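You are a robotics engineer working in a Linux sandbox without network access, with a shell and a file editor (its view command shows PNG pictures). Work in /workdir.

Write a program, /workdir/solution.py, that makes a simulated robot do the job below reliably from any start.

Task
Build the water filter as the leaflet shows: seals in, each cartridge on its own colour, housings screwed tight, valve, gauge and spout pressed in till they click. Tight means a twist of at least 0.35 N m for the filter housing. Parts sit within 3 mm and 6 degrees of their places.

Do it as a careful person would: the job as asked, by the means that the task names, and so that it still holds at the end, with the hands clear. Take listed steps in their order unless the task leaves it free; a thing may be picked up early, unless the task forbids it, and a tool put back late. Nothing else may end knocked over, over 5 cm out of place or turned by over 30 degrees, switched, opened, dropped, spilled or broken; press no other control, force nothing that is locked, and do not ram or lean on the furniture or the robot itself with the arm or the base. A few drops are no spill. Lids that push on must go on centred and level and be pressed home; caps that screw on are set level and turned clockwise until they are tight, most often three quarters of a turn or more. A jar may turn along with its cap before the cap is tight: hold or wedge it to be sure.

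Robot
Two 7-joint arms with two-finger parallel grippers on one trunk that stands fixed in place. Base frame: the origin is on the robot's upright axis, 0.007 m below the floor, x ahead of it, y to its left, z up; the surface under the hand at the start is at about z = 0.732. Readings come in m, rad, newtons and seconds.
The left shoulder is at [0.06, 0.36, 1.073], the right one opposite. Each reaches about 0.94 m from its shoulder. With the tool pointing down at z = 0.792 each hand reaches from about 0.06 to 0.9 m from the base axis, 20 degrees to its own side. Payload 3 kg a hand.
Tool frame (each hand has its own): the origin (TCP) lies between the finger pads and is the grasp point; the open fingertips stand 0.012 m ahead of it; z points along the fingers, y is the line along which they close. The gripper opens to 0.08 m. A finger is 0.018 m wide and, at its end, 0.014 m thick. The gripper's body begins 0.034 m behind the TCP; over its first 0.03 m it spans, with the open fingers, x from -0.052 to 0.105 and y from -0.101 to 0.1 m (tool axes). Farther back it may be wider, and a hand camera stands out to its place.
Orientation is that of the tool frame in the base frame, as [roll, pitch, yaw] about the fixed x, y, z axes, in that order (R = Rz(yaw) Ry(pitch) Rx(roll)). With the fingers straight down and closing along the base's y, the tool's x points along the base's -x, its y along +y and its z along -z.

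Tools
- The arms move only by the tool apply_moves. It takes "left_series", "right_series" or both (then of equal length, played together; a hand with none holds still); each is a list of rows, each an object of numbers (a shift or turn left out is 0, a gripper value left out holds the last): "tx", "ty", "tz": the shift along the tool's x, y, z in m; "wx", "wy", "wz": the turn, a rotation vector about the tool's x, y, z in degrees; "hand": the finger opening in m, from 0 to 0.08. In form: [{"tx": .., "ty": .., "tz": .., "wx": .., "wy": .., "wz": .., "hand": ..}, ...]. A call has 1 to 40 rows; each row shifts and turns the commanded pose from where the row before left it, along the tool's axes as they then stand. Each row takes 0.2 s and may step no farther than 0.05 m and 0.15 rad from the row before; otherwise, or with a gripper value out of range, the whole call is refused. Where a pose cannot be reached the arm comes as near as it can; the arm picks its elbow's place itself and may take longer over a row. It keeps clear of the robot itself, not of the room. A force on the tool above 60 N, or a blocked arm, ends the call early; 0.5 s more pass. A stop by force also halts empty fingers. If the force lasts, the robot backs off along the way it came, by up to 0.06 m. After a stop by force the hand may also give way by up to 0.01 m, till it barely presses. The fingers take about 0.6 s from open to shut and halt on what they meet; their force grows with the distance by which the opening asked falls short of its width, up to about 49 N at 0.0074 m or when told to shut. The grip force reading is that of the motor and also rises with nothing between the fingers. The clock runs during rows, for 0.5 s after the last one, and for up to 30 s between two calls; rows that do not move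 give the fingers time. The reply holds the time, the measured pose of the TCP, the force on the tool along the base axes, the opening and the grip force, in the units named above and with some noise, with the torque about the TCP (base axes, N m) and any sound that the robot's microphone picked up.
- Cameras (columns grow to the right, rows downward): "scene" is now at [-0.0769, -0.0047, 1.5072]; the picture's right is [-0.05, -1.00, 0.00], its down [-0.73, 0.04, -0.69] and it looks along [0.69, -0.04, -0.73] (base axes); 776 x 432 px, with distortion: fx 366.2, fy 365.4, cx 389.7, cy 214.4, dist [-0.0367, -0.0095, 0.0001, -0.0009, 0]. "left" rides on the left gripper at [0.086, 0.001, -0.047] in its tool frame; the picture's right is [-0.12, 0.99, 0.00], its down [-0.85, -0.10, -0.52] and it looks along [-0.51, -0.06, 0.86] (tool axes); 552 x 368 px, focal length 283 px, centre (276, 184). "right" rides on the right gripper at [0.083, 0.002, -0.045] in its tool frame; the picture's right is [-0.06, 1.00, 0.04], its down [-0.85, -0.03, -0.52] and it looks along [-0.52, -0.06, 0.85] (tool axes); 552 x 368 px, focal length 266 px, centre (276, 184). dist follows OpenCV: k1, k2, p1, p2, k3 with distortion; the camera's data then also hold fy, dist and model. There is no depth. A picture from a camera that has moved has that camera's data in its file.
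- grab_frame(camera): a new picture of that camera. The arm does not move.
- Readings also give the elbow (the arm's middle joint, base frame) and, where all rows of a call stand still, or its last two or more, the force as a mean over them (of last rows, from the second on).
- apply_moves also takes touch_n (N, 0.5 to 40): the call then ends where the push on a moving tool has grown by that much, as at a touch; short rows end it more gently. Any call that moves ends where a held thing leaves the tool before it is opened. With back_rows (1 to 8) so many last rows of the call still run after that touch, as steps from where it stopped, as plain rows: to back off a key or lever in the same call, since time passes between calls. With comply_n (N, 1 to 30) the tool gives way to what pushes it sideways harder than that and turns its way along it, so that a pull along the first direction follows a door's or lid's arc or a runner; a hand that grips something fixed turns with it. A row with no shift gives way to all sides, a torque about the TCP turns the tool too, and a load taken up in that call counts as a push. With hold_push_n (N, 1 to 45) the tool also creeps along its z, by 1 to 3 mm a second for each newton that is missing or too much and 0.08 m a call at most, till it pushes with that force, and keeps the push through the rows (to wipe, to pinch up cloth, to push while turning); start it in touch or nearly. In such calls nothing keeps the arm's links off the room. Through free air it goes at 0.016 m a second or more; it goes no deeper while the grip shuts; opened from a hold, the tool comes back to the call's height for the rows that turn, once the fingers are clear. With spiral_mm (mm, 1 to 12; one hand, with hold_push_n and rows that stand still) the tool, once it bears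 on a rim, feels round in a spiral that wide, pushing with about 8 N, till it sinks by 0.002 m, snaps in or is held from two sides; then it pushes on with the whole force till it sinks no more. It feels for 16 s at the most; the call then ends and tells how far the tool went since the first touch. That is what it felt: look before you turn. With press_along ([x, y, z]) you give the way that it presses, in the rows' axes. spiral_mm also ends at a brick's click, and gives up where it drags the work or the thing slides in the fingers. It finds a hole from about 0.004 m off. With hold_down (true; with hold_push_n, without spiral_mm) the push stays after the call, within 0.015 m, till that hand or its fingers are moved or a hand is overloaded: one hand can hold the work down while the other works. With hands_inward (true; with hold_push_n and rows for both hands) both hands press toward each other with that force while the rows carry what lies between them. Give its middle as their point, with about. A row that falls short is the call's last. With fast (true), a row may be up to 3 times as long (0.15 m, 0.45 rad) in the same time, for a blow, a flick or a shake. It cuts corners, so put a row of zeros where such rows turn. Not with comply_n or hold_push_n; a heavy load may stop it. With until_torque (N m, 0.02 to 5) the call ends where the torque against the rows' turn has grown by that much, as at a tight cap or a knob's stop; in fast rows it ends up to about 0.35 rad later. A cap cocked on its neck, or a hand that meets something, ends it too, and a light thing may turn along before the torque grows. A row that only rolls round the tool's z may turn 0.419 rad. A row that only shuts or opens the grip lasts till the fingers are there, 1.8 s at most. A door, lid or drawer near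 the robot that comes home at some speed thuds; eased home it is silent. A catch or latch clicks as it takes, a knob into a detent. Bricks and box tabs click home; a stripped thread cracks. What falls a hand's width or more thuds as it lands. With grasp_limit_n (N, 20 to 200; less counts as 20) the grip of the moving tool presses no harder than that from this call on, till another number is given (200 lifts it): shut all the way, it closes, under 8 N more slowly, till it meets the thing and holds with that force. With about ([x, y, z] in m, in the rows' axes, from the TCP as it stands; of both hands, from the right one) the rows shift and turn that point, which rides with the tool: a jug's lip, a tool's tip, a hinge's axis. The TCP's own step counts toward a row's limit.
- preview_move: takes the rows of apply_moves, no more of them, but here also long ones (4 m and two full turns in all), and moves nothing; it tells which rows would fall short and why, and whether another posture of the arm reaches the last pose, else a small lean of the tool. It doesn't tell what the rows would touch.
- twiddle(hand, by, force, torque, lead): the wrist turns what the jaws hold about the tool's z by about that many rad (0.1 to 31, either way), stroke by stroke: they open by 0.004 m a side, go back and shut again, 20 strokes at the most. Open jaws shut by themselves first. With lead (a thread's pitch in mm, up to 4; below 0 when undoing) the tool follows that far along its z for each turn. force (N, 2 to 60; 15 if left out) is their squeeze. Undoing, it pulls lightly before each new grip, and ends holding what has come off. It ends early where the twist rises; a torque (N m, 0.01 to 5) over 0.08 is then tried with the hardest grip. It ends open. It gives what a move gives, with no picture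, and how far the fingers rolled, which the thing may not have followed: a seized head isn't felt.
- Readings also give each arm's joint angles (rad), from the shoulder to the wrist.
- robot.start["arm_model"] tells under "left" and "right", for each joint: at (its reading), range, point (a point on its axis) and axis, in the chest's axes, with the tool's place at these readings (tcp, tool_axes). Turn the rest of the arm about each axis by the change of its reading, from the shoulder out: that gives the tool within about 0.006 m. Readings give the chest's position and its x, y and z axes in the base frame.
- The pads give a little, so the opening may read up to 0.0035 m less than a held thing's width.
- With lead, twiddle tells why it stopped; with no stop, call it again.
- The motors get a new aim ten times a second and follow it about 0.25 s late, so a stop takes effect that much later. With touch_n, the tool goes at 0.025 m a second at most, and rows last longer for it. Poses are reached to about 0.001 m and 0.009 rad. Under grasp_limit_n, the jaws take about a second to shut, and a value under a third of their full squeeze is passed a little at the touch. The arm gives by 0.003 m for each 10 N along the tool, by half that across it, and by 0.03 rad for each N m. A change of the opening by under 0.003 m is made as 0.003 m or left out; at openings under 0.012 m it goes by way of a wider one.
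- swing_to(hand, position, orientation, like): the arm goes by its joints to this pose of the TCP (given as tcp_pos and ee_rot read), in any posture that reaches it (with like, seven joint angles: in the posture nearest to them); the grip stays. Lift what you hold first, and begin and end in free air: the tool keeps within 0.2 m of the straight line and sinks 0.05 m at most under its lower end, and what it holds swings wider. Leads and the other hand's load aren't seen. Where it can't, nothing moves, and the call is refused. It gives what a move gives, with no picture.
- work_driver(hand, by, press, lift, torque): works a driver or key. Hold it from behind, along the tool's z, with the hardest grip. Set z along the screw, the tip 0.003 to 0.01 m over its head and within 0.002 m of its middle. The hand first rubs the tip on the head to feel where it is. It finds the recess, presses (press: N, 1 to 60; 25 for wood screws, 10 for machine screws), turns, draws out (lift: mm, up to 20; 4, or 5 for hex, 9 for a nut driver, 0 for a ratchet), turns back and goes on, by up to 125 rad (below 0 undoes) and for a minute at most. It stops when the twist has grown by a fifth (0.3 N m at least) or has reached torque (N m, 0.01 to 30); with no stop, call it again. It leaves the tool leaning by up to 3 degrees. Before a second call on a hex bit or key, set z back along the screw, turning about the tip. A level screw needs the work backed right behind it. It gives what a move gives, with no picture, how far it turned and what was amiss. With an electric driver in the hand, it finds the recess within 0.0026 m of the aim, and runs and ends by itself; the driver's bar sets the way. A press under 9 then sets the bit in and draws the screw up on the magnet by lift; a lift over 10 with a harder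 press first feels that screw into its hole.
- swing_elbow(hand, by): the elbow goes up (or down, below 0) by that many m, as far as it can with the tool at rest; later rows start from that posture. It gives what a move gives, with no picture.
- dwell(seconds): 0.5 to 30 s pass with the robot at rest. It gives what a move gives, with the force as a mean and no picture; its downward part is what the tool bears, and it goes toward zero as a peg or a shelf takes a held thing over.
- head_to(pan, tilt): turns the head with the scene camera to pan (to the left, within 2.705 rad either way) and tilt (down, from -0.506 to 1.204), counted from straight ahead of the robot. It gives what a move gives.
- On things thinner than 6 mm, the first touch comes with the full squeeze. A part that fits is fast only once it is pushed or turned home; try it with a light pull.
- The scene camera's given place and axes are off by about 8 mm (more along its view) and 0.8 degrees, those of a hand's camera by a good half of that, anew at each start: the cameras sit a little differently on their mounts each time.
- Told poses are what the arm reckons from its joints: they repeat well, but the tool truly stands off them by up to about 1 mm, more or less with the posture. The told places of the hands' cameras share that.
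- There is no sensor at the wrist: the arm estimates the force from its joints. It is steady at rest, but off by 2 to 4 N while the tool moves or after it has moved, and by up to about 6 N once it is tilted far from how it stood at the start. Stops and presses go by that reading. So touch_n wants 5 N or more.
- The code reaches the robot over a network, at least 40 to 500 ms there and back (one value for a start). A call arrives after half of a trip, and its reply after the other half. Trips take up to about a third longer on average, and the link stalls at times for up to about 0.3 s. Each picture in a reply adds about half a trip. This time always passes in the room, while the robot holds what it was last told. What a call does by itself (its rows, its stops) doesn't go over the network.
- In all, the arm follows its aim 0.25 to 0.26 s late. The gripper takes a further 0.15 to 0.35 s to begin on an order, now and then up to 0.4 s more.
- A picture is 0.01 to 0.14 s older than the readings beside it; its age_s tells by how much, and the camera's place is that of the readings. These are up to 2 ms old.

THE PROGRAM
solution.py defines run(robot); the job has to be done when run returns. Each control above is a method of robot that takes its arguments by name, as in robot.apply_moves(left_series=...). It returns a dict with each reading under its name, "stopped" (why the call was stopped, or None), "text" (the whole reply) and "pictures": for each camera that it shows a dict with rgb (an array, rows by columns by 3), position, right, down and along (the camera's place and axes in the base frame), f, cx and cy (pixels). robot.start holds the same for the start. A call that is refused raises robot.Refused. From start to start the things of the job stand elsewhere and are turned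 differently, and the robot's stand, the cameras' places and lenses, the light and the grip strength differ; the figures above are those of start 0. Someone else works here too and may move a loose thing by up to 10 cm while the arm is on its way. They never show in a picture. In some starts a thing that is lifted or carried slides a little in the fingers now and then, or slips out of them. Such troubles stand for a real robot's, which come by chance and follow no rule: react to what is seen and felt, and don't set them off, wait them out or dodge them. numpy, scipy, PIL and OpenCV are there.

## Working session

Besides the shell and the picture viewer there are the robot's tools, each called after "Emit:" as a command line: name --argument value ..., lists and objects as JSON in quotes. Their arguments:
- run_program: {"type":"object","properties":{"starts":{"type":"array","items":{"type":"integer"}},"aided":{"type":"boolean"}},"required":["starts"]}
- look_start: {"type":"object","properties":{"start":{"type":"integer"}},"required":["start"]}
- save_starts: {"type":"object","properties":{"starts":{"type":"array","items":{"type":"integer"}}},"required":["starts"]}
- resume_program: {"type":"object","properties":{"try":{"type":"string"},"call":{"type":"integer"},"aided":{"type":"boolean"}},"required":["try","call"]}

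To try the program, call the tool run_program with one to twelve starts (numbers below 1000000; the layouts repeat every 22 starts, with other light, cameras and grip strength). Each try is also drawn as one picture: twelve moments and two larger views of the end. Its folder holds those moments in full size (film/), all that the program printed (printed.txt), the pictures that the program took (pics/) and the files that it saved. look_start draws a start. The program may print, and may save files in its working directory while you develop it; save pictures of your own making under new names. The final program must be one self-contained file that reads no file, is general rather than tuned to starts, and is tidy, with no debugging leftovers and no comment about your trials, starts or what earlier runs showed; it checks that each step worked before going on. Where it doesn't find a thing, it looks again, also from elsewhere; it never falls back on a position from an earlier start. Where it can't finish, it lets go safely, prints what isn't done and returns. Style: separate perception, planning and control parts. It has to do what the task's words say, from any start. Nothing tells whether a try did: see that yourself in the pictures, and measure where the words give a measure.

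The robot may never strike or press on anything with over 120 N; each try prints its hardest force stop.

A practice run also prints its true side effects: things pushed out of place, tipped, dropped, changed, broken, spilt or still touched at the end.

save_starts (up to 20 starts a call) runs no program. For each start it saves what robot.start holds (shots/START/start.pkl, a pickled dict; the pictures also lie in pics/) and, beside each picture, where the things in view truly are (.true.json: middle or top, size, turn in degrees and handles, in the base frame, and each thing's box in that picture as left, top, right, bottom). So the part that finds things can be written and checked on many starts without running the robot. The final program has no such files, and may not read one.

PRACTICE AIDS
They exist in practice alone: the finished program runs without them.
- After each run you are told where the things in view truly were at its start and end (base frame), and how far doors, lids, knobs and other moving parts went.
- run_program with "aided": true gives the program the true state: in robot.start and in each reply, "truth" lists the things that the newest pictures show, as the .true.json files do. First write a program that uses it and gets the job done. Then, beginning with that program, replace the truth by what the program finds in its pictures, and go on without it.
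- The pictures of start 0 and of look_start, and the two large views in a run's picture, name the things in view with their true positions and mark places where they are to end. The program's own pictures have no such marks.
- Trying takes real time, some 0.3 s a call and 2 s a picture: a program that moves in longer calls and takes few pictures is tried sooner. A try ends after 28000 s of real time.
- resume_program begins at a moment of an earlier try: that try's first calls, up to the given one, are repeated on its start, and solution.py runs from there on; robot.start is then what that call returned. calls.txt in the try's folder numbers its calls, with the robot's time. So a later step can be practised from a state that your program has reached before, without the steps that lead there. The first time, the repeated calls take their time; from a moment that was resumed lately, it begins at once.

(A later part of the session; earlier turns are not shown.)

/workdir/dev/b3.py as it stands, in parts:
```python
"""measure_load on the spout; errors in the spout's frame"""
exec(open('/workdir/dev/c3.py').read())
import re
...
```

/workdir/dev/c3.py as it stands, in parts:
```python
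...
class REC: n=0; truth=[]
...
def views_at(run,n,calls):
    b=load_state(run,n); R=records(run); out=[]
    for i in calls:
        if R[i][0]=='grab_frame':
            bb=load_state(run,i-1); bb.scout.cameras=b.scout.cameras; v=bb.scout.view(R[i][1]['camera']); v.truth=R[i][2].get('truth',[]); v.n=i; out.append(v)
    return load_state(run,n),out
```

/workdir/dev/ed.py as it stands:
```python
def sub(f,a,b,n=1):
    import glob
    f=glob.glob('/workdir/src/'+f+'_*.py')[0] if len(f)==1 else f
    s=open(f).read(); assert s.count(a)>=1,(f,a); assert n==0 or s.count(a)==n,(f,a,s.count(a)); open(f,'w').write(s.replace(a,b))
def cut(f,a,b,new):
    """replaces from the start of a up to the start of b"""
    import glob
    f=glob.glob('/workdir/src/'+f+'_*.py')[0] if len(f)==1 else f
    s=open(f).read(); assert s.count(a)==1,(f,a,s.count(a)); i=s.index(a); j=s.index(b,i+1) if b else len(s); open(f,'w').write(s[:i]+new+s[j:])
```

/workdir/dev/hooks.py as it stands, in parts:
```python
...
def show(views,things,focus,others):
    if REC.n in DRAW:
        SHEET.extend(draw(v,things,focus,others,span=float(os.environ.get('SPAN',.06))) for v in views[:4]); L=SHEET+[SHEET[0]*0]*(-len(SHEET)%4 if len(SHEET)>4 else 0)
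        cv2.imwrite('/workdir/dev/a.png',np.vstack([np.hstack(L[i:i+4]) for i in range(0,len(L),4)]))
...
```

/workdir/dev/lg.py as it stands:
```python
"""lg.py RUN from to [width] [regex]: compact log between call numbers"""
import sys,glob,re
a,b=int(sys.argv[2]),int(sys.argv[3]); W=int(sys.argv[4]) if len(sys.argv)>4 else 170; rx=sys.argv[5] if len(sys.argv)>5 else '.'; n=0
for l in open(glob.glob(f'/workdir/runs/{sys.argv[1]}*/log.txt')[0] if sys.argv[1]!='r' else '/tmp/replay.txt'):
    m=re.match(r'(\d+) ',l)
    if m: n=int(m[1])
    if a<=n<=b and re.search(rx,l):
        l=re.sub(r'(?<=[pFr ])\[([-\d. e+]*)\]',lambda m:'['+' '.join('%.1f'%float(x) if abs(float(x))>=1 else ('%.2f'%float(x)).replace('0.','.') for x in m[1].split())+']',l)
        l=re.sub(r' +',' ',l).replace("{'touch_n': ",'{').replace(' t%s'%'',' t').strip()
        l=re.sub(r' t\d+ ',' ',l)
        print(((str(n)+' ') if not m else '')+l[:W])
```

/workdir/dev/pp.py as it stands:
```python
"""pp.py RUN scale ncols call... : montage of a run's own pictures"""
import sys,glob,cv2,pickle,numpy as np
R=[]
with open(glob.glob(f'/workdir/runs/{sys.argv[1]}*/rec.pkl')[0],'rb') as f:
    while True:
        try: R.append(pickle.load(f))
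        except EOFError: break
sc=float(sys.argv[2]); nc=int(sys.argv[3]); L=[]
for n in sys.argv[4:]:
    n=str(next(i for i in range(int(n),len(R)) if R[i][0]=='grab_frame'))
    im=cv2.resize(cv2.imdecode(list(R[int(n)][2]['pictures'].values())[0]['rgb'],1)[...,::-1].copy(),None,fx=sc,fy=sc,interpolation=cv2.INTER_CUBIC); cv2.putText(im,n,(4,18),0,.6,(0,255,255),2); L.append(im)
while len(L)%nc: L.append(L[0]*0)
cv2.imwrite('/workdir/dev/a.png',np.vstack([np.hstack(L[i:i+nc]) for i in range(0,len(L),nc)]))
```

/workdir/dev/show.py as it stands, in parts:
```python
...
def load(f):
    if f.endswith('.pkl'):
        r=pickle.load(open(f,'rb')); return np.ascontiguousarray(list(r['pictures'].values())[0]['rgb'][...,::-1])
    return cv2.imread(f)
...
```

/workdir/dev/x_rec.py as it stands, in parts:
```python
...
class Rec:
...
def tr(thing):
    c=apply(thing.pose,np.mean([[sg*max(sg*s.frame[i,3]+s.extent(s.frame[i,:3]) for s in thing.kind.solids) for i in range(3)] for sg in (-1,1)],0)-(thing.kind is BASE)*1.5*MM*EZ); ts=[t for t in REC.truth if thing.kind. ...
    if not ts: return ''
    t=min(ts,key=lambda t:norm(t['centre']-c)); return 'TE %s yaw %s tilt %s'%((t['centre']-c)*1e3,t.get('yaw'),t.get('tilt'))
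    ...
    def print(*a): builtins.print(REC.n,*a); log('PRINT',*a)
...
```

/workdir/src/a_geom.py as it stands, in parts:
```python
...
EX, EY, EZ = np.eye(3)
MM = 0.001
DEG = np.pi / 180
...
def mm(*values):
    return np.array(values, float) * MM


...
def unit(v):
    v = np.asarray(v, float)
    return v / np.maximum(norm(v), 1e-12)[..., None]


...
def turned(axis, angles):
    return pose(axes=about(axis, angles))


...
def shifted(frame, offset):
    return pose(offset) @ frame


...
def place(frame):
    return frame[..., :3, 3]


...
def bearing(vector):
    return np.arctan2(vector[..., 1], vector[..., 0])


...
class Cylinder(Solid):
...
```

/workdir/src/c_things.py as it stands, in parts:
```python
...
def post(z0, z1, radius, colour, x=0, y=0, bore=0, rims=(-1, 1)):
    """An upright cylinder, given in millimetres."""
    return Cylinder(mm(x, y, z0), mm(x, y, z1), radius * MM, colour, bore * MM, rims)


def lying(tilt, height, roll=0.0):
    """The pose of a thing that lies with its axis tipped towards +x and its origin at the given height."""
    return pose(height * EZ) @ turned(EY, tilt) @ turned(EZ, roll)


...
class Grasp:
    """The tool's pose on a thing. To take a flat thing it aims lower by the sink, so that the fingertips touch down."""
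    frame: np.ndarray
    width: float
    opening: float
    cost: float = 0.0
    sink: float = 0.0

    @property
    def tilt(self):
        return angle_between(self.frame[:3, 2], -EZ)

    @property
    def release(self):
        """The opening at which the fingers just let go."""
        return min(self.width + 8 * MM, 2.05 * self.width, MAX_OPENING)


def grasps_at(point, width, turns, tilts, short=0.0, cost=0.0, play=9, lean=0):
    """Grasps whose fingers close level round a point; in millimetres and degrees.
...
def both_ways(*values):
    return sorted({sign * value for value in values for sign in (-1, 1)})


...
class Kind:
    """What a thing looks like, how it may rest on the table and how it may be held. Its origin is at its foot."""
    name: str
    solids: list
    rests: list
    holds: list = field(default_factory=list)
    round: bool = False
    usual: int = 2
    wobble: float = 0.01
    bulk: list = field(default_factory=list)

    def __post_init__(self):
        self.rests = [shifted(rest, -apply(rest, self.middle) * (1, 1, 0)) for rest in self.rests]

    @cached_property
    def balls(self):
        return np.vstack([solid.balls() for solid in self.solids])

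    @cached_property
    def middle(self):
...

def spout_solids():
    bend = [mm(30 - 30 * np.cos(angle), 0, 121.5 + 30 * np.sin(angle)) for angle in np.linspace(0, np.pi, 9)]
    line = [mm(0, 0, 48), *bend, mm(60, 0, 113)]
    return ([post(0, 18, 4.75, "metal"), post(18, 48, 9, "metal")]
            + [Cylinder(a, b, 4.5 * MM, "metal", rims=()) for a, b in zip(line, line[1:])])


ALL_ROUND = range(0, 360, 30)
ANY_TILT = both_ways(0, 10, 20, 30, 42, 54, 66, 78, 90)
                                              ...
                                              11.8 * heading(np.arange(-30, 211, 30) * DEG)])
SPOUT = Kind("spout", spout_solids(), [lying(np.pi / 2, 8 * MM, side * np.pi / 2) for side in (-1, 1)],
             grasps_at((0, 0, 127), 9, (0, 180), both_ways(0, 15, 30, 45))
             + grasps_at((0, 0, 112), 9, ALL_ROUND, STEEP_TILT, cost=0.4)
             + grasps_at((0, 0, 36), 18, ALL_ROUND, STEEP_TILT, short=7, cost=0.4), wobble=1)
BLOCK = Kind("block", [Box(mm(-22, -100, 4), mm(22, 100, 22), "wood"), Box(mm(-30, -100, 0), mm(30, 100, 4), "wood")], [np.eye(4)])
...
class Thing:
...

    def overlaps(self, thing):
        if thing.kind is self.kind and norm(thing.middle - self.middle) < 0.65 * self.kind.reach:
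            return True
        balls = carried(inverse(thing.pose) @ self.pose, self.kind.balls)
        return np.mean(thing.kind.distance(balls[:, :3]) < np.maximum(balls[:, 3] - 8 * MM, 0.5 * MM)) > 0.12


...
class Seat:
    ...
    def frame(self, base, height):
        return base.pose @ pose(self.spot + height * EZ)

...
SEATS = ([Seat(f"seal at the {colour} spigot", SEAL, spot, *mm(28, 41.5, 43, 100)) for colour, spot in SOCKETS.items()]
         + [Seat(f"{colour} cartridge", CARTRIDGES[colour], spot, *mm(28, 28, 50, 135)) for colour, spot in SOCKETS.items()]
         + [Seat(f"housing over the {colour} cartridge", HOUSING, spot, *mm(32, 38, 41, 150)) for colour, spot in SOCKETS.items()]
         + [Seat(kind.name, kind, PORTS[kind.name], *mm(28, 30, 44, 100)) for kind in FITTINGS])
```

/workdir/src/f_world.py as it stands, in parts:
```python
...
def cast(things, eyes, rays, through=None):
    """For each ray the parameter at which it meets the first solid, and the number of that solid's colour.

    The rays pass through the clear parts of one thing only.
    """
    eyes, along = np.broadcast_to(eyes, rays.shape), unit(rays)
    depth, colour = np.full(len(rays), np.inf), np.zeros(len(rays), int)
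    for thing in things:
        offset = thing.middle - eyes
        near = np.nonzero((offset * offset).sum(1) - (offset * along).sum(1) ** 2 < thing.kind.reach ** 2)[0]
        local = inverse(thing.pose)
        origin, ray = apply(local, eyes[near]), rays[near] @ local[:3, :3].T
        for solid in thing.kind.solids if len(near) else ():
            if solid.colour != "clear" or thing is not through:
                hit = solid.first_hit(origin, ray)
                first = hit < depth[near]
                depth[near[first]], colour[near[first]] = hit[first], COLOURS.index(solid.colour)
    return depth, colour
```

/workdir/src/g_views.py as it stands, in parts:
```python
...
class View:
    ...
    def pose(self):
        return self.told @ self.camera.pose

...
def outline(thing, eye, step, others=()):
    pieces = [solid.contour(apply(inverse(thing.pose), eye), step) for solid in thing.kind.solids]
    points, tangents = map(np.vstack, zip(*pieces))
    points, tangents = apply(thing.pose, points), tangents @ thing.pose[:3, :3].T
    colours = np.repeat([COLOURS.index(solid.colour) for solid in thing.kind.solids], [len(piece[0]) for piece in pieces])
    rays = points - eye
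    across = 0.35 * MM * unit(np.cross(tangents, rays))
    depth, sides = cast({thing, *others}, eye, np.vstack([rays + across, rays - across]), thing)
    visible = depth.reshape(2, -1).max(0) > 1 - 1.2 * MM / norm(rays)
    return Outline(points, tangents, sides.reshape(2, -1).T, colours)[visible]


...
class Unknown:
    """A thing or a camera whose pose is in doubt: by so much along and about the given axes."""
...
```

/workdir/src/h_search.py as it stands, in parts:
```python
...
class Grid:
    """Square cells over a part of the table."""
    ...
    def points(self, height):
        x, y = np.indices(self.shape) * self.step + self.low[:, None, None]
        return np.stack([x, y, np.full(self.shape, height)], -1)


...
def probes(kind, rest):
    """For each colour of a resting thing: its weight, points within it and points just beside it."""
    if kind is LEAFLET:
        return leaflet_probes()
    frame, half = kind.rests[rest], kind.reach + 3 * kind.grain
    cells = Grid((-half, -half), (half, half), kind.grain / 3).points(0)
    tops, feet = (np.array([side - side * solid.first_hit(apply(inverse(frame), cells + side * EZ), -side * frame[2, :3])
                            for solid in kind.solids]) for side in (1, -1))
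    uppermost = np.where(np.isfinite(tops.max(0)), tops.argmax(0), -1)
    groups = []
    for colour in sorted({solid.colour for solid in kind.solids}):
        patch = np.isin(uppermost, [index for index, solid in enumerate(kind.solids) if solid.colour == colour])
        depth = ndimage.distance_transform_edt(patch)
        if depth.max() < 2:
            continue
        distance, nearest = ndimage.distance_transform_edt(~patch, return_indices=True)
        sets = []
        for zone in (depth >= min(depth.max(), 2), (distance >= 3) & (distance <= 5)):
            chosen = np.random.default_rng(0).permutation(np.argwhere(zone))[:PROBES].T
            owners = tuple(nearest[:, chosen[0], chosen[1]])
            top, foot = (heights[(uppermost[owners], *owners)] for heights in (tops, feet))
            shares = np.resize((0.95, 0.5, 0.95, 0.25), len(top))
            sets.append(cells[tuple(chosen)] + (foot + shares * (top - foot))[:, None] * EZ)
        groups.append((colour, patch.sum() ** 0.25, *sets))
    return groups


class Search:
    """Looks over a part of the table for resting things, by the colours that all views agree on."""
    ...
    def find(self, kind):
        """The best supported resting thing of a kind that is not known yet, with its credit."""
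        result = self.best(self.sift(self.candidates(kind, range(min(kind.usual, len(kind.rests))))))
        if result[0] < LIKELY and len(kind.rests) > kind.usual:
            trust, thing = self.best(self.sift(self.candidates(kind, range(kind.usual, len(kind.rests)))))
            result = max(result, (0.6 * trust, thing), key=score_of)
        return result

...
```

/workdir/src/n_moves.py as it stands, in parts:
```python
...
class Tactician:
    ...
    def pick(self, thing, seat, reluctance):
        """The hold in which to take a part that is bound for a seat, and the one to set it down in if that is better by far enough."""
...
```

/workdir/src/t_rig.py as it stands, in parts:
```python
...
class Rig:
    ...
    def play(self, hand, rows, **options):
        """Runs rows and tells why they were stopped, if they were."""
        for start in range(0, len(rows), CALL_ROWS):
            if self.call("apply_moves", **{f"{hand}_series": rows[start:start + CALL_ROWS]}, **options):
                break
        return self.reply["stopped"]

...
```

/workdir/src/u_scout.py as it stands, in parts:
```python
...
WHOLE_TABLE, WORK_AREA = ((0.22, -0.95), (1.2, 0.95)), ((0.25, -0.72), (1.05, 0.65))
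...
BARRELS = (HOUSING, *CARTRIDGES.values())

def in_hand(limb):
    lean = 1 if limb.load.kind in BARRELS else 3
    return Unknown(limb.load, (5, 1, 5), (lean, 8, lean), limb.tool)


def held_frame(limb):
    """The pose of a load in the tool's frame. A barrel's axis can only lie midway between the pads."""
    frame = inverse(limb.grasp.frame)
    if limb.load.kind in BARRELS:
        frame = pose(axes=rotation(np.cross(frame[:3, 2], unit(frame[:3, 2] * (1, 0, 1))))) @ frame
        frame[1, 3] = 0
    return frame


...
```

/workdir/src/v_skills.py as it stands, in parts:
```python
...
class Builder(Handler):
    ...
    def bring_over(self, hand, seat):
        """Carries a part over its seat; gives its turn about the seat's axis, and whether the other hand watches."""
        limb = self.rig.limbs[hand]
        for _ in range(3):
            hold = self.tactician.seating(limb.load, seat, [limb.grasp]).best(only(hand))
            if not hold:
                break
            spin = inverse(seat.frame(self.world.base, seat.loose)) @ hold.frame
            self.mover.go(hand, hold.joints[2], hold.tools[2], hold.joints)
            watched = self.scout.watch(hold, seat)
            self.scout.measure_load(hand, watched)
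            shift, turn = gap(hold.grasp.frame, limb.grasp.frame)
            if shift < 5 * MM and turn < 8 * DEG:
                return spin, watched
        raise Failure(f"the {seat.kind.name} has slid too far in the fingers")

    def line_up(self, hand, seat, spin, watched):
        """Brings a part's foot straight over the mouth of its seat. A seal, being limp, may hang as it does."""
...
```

```bash
cd /workdir; python dev/lg.py 038_start6 765 1090 150 'found spout|relocate|PRINT'; python dev/lg.py 038_start6 765 772 100 pic;  python dev/lg.py 038_start6 980 988 100 pic; python dev/pp.py 038_start6 1 3 768 770 772 984 986 988
```

```text
765 found spout 0.15 [633.2 -240.3 726.1]
765 relocate spout moved [-54.8 17.7 .00] 179.2deg TE [-6.4 -10.2 -.06] yaw 54.0 tilt 93
772 found spout 0.29 [633.5 -247.1 726.1]
772 found spout 0.06 [653.0 -284.8 726.1]
772 relocate spout moved [.23 -6.8 .00] 3.5deg TE [-6.5 -3.5 -.07] yaw 54.0 tilt 93
772 PRINT spout: no spout can be taken
804 found spout 0.04 [1005.4 1.3 726.1]
804 found spout 0.01 [611.8 -363.9 797.3]
810 found spout 0.06 [642.1 -326.2 726.1]
810 relocate spout moved [.00 .00 .00] 0.0deg TE [-8.5 -8.3 -.10] yaw 54.0 tilt 93
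817 found spout 0.28 [631.6 -246.8 726.1]
817 relocate spout moved [45.6 8.2 .00] 179.6deg TE [-4.9 -3.7 -.08] yaw 54.0 tilt 93
825 found spout 0.32 [631.6 -247.9 726.1]
825 found spout 0.05 [633.1 -319.5 726.1]
825 relocate spout moved [-.05 -1.1 .00] 3.8deg TE [-4.9 -2.5 .08] yaw 54.0 tilt 93
825 PRINT spout: no spout can be taken
854 found spout 0.09 [868.5 -123.5 726.1]
854 found spout 0.03 [603.0 -364.0 797.3]
860 found spout 0.03 [625.2 -246.1 726.1]
860 found spout 0.11 [594.9 -308.5 726.1]
860 relocate spout moved [.00 .00 .00] 0.0deg TE [-6.6 -7.4 -.10] yaw 54.0 tilt 93
868 found spout 0.08 [592.8 -295.2 726.1]
868 relocate spout moved [.00 .00 .00] 0.0deg TE [60.0 -18.4 -.10] yaw 54.0 tilt 93
875 found spout 0.01 [611.3 -335.4 726.1]
875 relocate spout moved [.00 .00 .00] 0.0deg TE [29.9 -9.4 -.10] yaw 54.0 tilt 93
883 found spout 0.00 [688.2 -258.5 726.1]
883 found spout 0.07 [635.8 -324.1 726.1]
883 relocate spout moved [.00 .00 .00] 0.0deg TE [-60.0 2.6 -.10] yaw 54.0 tilt 93
883 PRINT spout: no spout can be seen
913 found spout 0.09 [962.3 297.2 726.1]
913 found spout 0.00 [747.3 -444.4 797.3]
920 found spout 0.02 [654.6 -329.8 726.1]
920 relocate spout moved [.00 .00 .00] 0.0deg TE [-6.6 -7.4 -.10] yaw 54.0 tilt 93
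927 found spout 0.07 [633.8 -316.3 726.1]
927 relocate spout moved [.00 .00 .00] 0.0deg TE [60.0 -18.4 -.10] yaw 54.0 tilt 93
934 found spout 0.21 [620.4 -275.4 726.1]
934 found spout 0.24 [632.4 -243.0 726.1]
934 relocate spout moved [-4.6 9.6 .00] 2.6deg TE [4.5 20.1 .00] yaw 54.0 tilt 93
941 found spout 0.22 [618.3 -274.8 726.1]
941 found spout 0.11 [590.5 -308.4 726.1]
941 relocate spout moved [-2.1 .59 .00] 4.5deg TE [6.6 19.5 -.17] yaw 54.0 tilt 93
941 PRINT spout: no spout can be taken
976 found spout 0.11 [882.5 -73.1 726.1]
976 found spout 0.01 [603.0 -363.9 797.3]
982 found spout 0.22 [618.0 -274.8 726.1]
982 found spout 0.14 [526.5 -241.1 726.1]
982 relocate spout moved [-.28 .09 .00] 5.5deg TE [6.8 19.4 -.32] yaw 54.0 tilt 93
988 relocate spout moved [.00 .00 .00] 0.0deg TE [6.8 19.4 -.32] yaw 54.0 tilt 93
988 PRINT spout: the spout is not where it was
1026 found spout 0.08 [953.8 14.6 726.1]
1026 found spout 0.01 [745.8 -453.6 797.3]
1033 found spout 0.25 [619.1 -272.2 726.1]
1033 found spout 0.12 [589.1 -303.9 726.1]
1033 relocate spout moved [1.1 2.5 .00] 4.4deg TE [5.7 16.9 -.18] yaw 54.0 tilt 93
1040 found spout 0.05 [529.6 -184.7 726.1]
1040 relocate spout moved [.00 .00 .00] 0.0deg TE [5.7 16.9 -.18] yaw 54.0 tilt 93
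1040 PRINT spout: the spout is not where it was
1072 found spout 0.09 [956.7 270.6 726.1]
1072 found spout 0.01 [741.0 -445.8 797.3]
1079 found spout 0.22 [621.1 -273.4 726.1]
1079 found spout 0.21 [633.5 -259.5 726.1]
1079 relocate spout moved [2.0 -1.2 .00] 6.1deg TE [3.7 18.1 -.32] yaw 54.0 tilt 93
1086 found spout 0.02 [732.0 -252.6 726.1]
1086 relocate spout moved [.00 .00 .00] 0.0deg TE [3.7 18.1 -.32] yaw 54.0 tilt 93
1086 PRINT spout: the spout is not where it was
1086 PRINT Stopped: the spout could not be fitted.
1087 PRINT Not done: spout.
1087 PRINT real 2546 cpu 470
765 pic right
767 pic right
769 pic right
772 pic right
772 pick [None, None]
980 pic right
982 pic right
984 pic right
986 pic right
988 pic right
```

View /workdir/dev/a.png

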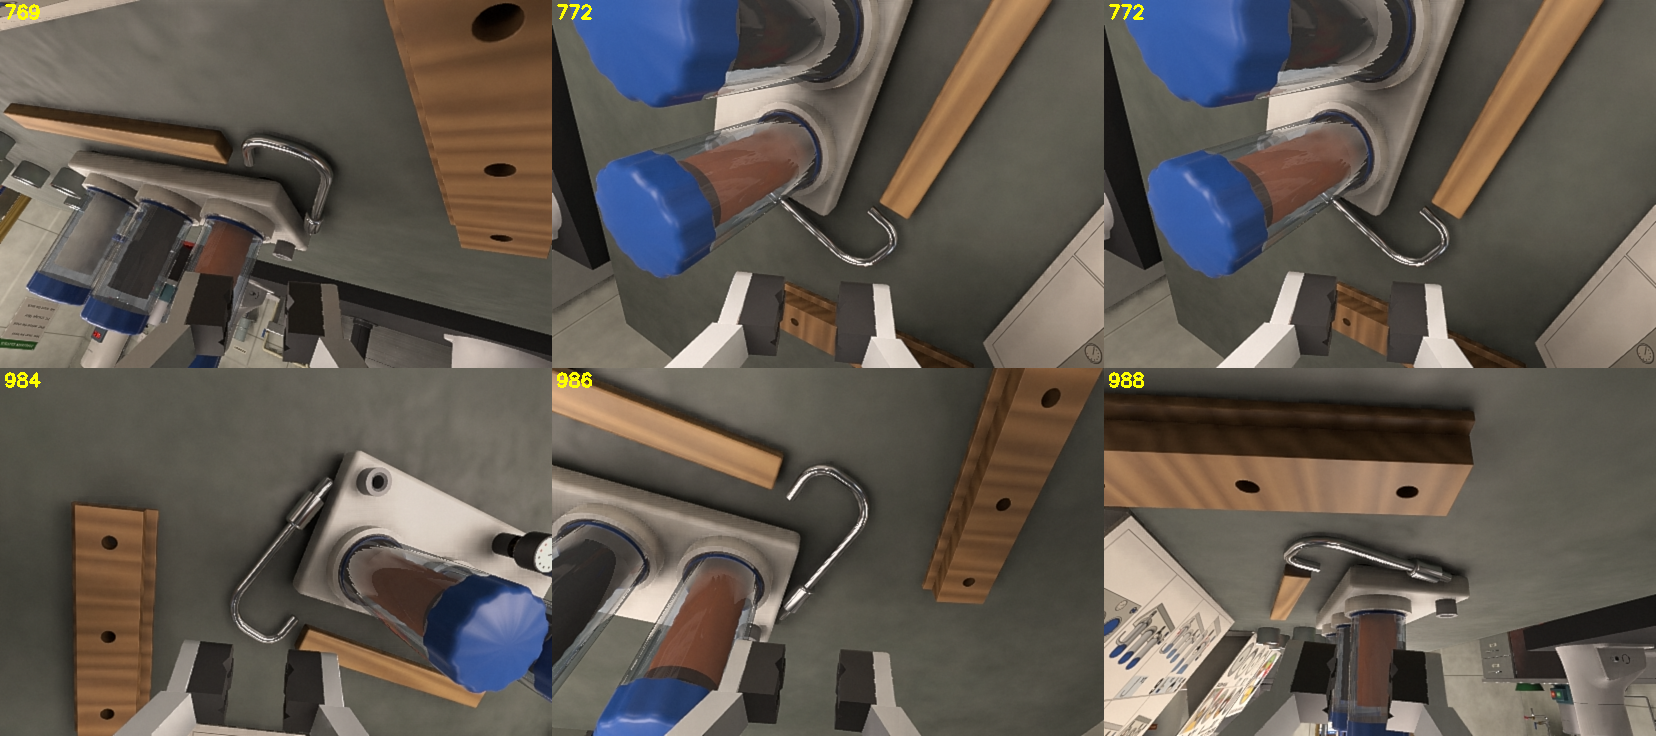

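```bash
cd /workdir/dev; grep -n "kind.solids" ../src/*.py | cut -c1-170; cat > /tmp/e.py <<'E'
import sys; sys.path.insert(0,'/workdir/dev')
from ed import *
sub('c','''    bulk: list = field(default_factory=list)
''','''    bulk: list = field(default_factory=list)
    gleam: list = field(default_factory=list)
''')
cut('c','def spout_solids():','ALL_ROUND =','''def spout_solids(colour, share=1.0):
    bend = [mm(30 - 30 * np.cos(angle), 0, 121.5 + 30 * np.sin(angle)) for angle in np.linspace(0, np.pi, 9)]
    line = [mm(0, 0, 48), *bend, mm(60, 0, 113)]
    return ([post(0, 18, 4.75 * share, colour), post(18, 48, 9 * share, colour)]
            + [Cylinder(a, b, 4.5 * MM * share, colour, rims=()) for a, b in zip(line, line[1:])])


def bend_grasps():
    """Grasps from the side all round the spout's bend, for when it lies flat."""
    return [replace(grasp, frame=pose(mm(30, 0, 121.5)) @ turned(EY, angle * DEG) @ grasp.frame) for angle in range(0, 181, 30)
            for grasp in grasps_at((-30, 0, 0), 9, (90, 270), both_ways(70, 90, 110), short=9, cost=1 + angle / 60)]


''')
sub('c','''SPOUT = Kind("spout", spout_solids(), [lying(np.pi / 2, 8 * MM, side * np.pi / 2) for side in (-1, 1)],''',
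'''SPOUT = Kind("spout", spout_solids("metal"), [lying(92.5 * DEG, 11 * MM, side * 88.5 * DEG) for side in (-1, 1)],''')
sub('c','''STEEP_TILT, short=7, cost=0.4), wobble=1)''','''STEEP_TILT, short=7, cost=0.4) + bend_grasps(),
             gleam=spout_solids("white", 0.48))''')
sub('c','''    def overlaps(self, thing):''','''    @property
    def looks(self):
        """The solids that show. Of chrome that lies flat, only the gleam along its middle does."""
        return self.kind.gleam if self.kind.gleam and abs(self.pose[2, 1]) > 0.8 else self.kind.solids

    def overlaps(self, thing):''')
sub('f','for solid in thing.kind.solids if len(near)','for solid in thing.looks if len(near)')
sub('g','for solid in thing.kind.solids]','for solid in thing.looks]',2)
sub('h','''    cells = Grid((-half, -half), (half, half), kind.grain / 3).points(0)''','''    cells, solids = Grid((-half, -half), (half, half), kind.grain / 3).points(0), Thing(kind, frame).looks''')
sub('h','''for solid in kind.solids]) for side''','''for solid in solids]) for side''')
sub('h','''sorted({solid.colour for solid in kind.solids})''','''sorted({solid.colour for solid in solids})''')
sub('h','''enumerate(kind.solids)''','''enumerate(solids)''')
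cut('u','def in_hand(limb):','def held_frame','''def in_hand(limb):
    """The doubt about a load's pose. The spout's chrome shows poorly, but pads on both sides of its bend leave it little play."""
    if limb.load.kind is SPOUT and abs(limb.grasp.frame[1, 1]) > 0.9:
        return Unknown(limb.load, (0.3, 0.04, 0.15), (0.02, 1, 0.3), limb.tool)
    lean = 1 if limb.load.kind in BARRELS else 3
    return Unknown(limb.load, (5, 1, 5), (lean, 8, lean), limb.tool)


''')
sub('v','''        for _ in range(3):
            self.line_up(hand, seat, spin, watched)
''','''        along_pads = unit(np.cross(EZ, (spin @ rig.limbs[hand].grasp.frame)[:3, 1]))
        for offset in mm(0, 0, 2.5, -2.5, 5, -5):
            self.line_up(hand, seat, shifted(spin, offset * along_pads), watched)
''')
E
python /tmp/e.py; export OMP_NUM_THREADS=1; python b3.py > /tmp/o1.txt &
cat > /tmp/t.py <<'E'
exec(open('/workdir/dev/c3.py').read())
run='038_start6'
for lo,n in ((744,751),(752,758),(759,765),(766,772),(805,810),(818,825),(855,860),(861,868),(935,941),(983,988),(1034,1040),(1080,1086),(711,743),(773,804),(826,854)):
    b,V=views_at(run,n,range(lo,n+1)); w=b.world; REC.truth=sum([v.truth for v in V],[]); w.things=[t for t in w.things if t.kind is not SPOUT]
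    S=Search(V,w,*(((.5,-.37),(.74,-.13)) if len(V)<5 else WORK_AREA)); c,t=S.find(SPOUT); print(n,len(V),'%.2f'%c,t and tr(t),t and '%.0f'%(bearing(t.pose[:3,2])/DEG))
    if n==772:
        w.things.append(t); print([h and (h.hand,h.cost,h.grasp.tilt/DEG,place(h.grasp.frame)) for h in b.tactician.pick(t,SEATS[-1],0)])
E
python /tmp/t.py; wait; cat /tmp/o1.txt
```

```text
../src/f_world.py:73:        for solid in thing.kind.solids if len(near) else ():
../src/g_views.py:162:    pieces = [solid.contour(apply(inverse(thing.pose), eye), step) for solid in thing.kind.solids]
../src/g_views.py:165:    colours = np.repeat([COLOURS.index(solid.colour) for solid in thing.kind.solids], [len(piece[0]) for piece in pieces])
../src/h_search.py:42:                            for solid in kind.solids]) for side in (1, -1))
../src/h_search.py:45:    for colour in sorted({solid.colour for solid in kind.solids}):
../src/h_search.py:46:        patch = np.isin(uppermost, [index for index, solid in enumerate(kind.solids) if solid.colour == colour])
../src/h_search.py:175:        if len(kind.solids) == 1:
751 3 0.36 TE [-1.75  0.73  1.03] yaw 54.0 tilt 93 -37
758 3 0.29 TE [-3.79  0.43  1.03] yaw 54.0 tilt 93 -35
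765 3 0.27 TE [-2.48  0.46  1.03] yaw 54.0 tilt 93 -36
772 3 0.21 TE [0.37 1.17 1.03] yaw 54.0 tilt 93 -35
[('right', np.float64(6.477905698071991), np.float64(70.0), array([0.  , 0.01, 0.12])), None]
810 3 0.25 TE [-1.56 -0.69  1.03] yaw 54.0 tilt 93 -35
825 3 0.31 TE [-0.73 -0.12  1.03] yaw 54.0 tilt 93 -35
860 3 0.24 TE [-1.85 -0.29  1.03] yaw 54.0 tilt 93 -36
868 3 0.39 TE [-2.5   1.02  1.03] yaw 54.0 tilt 93 -35
941 3 0.27 TE [-2.13 -1.13  1.03] yaw 54.0 tilt 93 -36
988 3 0.11 TE [30.47 44.44  1.03] yaw 54.0 tilt 93 -35
1040 3 0.28 TE [-2.7  -0.61  1.03] yaw 54.0 tilt 93 -36
1086 3 0.30 TE [-1.25 -0.74  1.03] yaw 54.0 tilt 93 -34
743 13 0.44 TE [-276.69 -228.14    1.03] yaw 54.0 tilt 93 74
804 13 0.49 TE [-203.72   29.03    1.03] yaw 54.0 tilt 93 75
854 13 0.43 TE [-203.12   30.07    1.03] yaw 54.0 tilt 93 74
032_start24 turn0 [-0.1 -0.7  0.6] tip[ -0.9   0.  126.8] [-0.8 -0.6 -0.8] tip[  1.1   0.  126.9] [-0.6 -0.8  0.2] tip[  1.4   0.  127.1]
033_start22 turn0 [-4.   1.2  1.8] tip[ -2.8   0.  127. ] [-1.8  0.9  2.5] tip[ -7.7   0.1 126.9] [-2.3  1.   2.3] tip[ -6.3   0.1 127.2]
033_start25 turn0 [-0.5 -0.6  1.5] tip[ -1.9  -0.  127.3] [-0.1 -0.2  1.2] tip[ -2.   -0.  127.4] [-0.6 -0.4  1.3] tip[ -2.   -0.  127.4]
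034_start7 turn0 [0.3 0.7 0.7] tip[-63.6  -0.8 109.1] [0.5 0.4 1. ] tip[-63.6  -1.1 109.1]
037_start5 turn0 [-3.4 -0.3  0.9] tip[  1.8  -0.  126.7] [-0.3 -0.4  2.9] tip[ -5.6  -0.  127.1] [1.8 0.1 4.2] tip[ -9.8  -0.  127.2]
038_start6 turn0 [-1.8  0.2  2.5] tip[ -6.    0.  127.2] [-0.7  1.1  3.5] tip[ -7.2  -0.  127.7] [-1.   0.7  3.8] tip[ -5.9  -0.  128.1] [-1.   0.8  4.4] tip[ -6.1  -0.  128.4] [-0.3  1.1  5. ] tip[ -7.3  -0.1 128.9] [-0.1  0.7  5.8] tip[ -5.4  -0.1 129.3] [0.  1.3 5.8] tip[ -5.8  -0.1 129.6]
038_start8 turn180 [ 0.1 -0.5  1.5] tip[  2.9  -0.  127.3] [-1.  -0.2  1.6] tip[  1.2  -0.  127.8] [-1.4 -0.4  2.2] tip[  1.   -0.1 128.2]
038_start10 turn180 [-1.3  0.2  3. ] tip[ -0.3   0.  127.2] [-1.8 -0.4  2.9] tip[ -0.5   0.  127.8]
038_start31 turn180 [-1.   0.2  0.6] tip[ 30.7  -0.2 123.5] [-1.6 -0.8  0.8] tip[ 30.4  -0.4 123.9]
[1.45 0.69 2.81] [4.05 1.29 5.85]
```

```bash
cd /workdir; ls; wc -l src/*.py; ls dev | head -100; free -m
```

```text
data
dev
pics
runs
shots
solution.py
src
start0
   323 src/a_geom.py
   127 src/b_models.py
   280 src/c_things.py
    78 src/f_world.py
   352 src/g_views.py
   221 src/h_search.py
   229 src/m_planning.py
   207 src/n_moves.py
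   154 src/t_rig.py
   328 src/u_scout.py
   362 src/v_skills.py
  2661 total
__pycache__
a.png
b.png
b1.py
b1.sh
b2.py
b3.py
build.py
c0.py
c1.py
c2.py
c3.py
c4.py
c5.py
c6.py
c7.py
cams0.pkl
ed.py
fake.py
hooks.py
kin0.py
l0.py
layouts.py
lg.py
lint.py
load.py
m0.png
m1.png
m2.png
m2.py
m3.png
m_base.py
m_hand.py
m_parts.py
meas.py
mont.py
o.txt
o1.txt
o2.txt
p1.py
p2.py
p3.py
p4.py
pp.py
q1.py
q2.py
q3.py
q4.py
q5.py
q6.py
replay.py
show.py
show_survey.py
snap.py
st11.pkl
st18.pkl
st18b.pkl
state.py
survey.pkl
t_ik.py
t_k.py
t_route.py
t_s.py
vis.py
worlds.py
x_dither.py
x_keep.py
x_rec.py
x_short.py
x_survey.py
x_twist.py
xlib.py
               total        used        free      shared  buff/cache   available
Mem:            3984         340        2899          13         972        3644
Swap:              0           0           0
```

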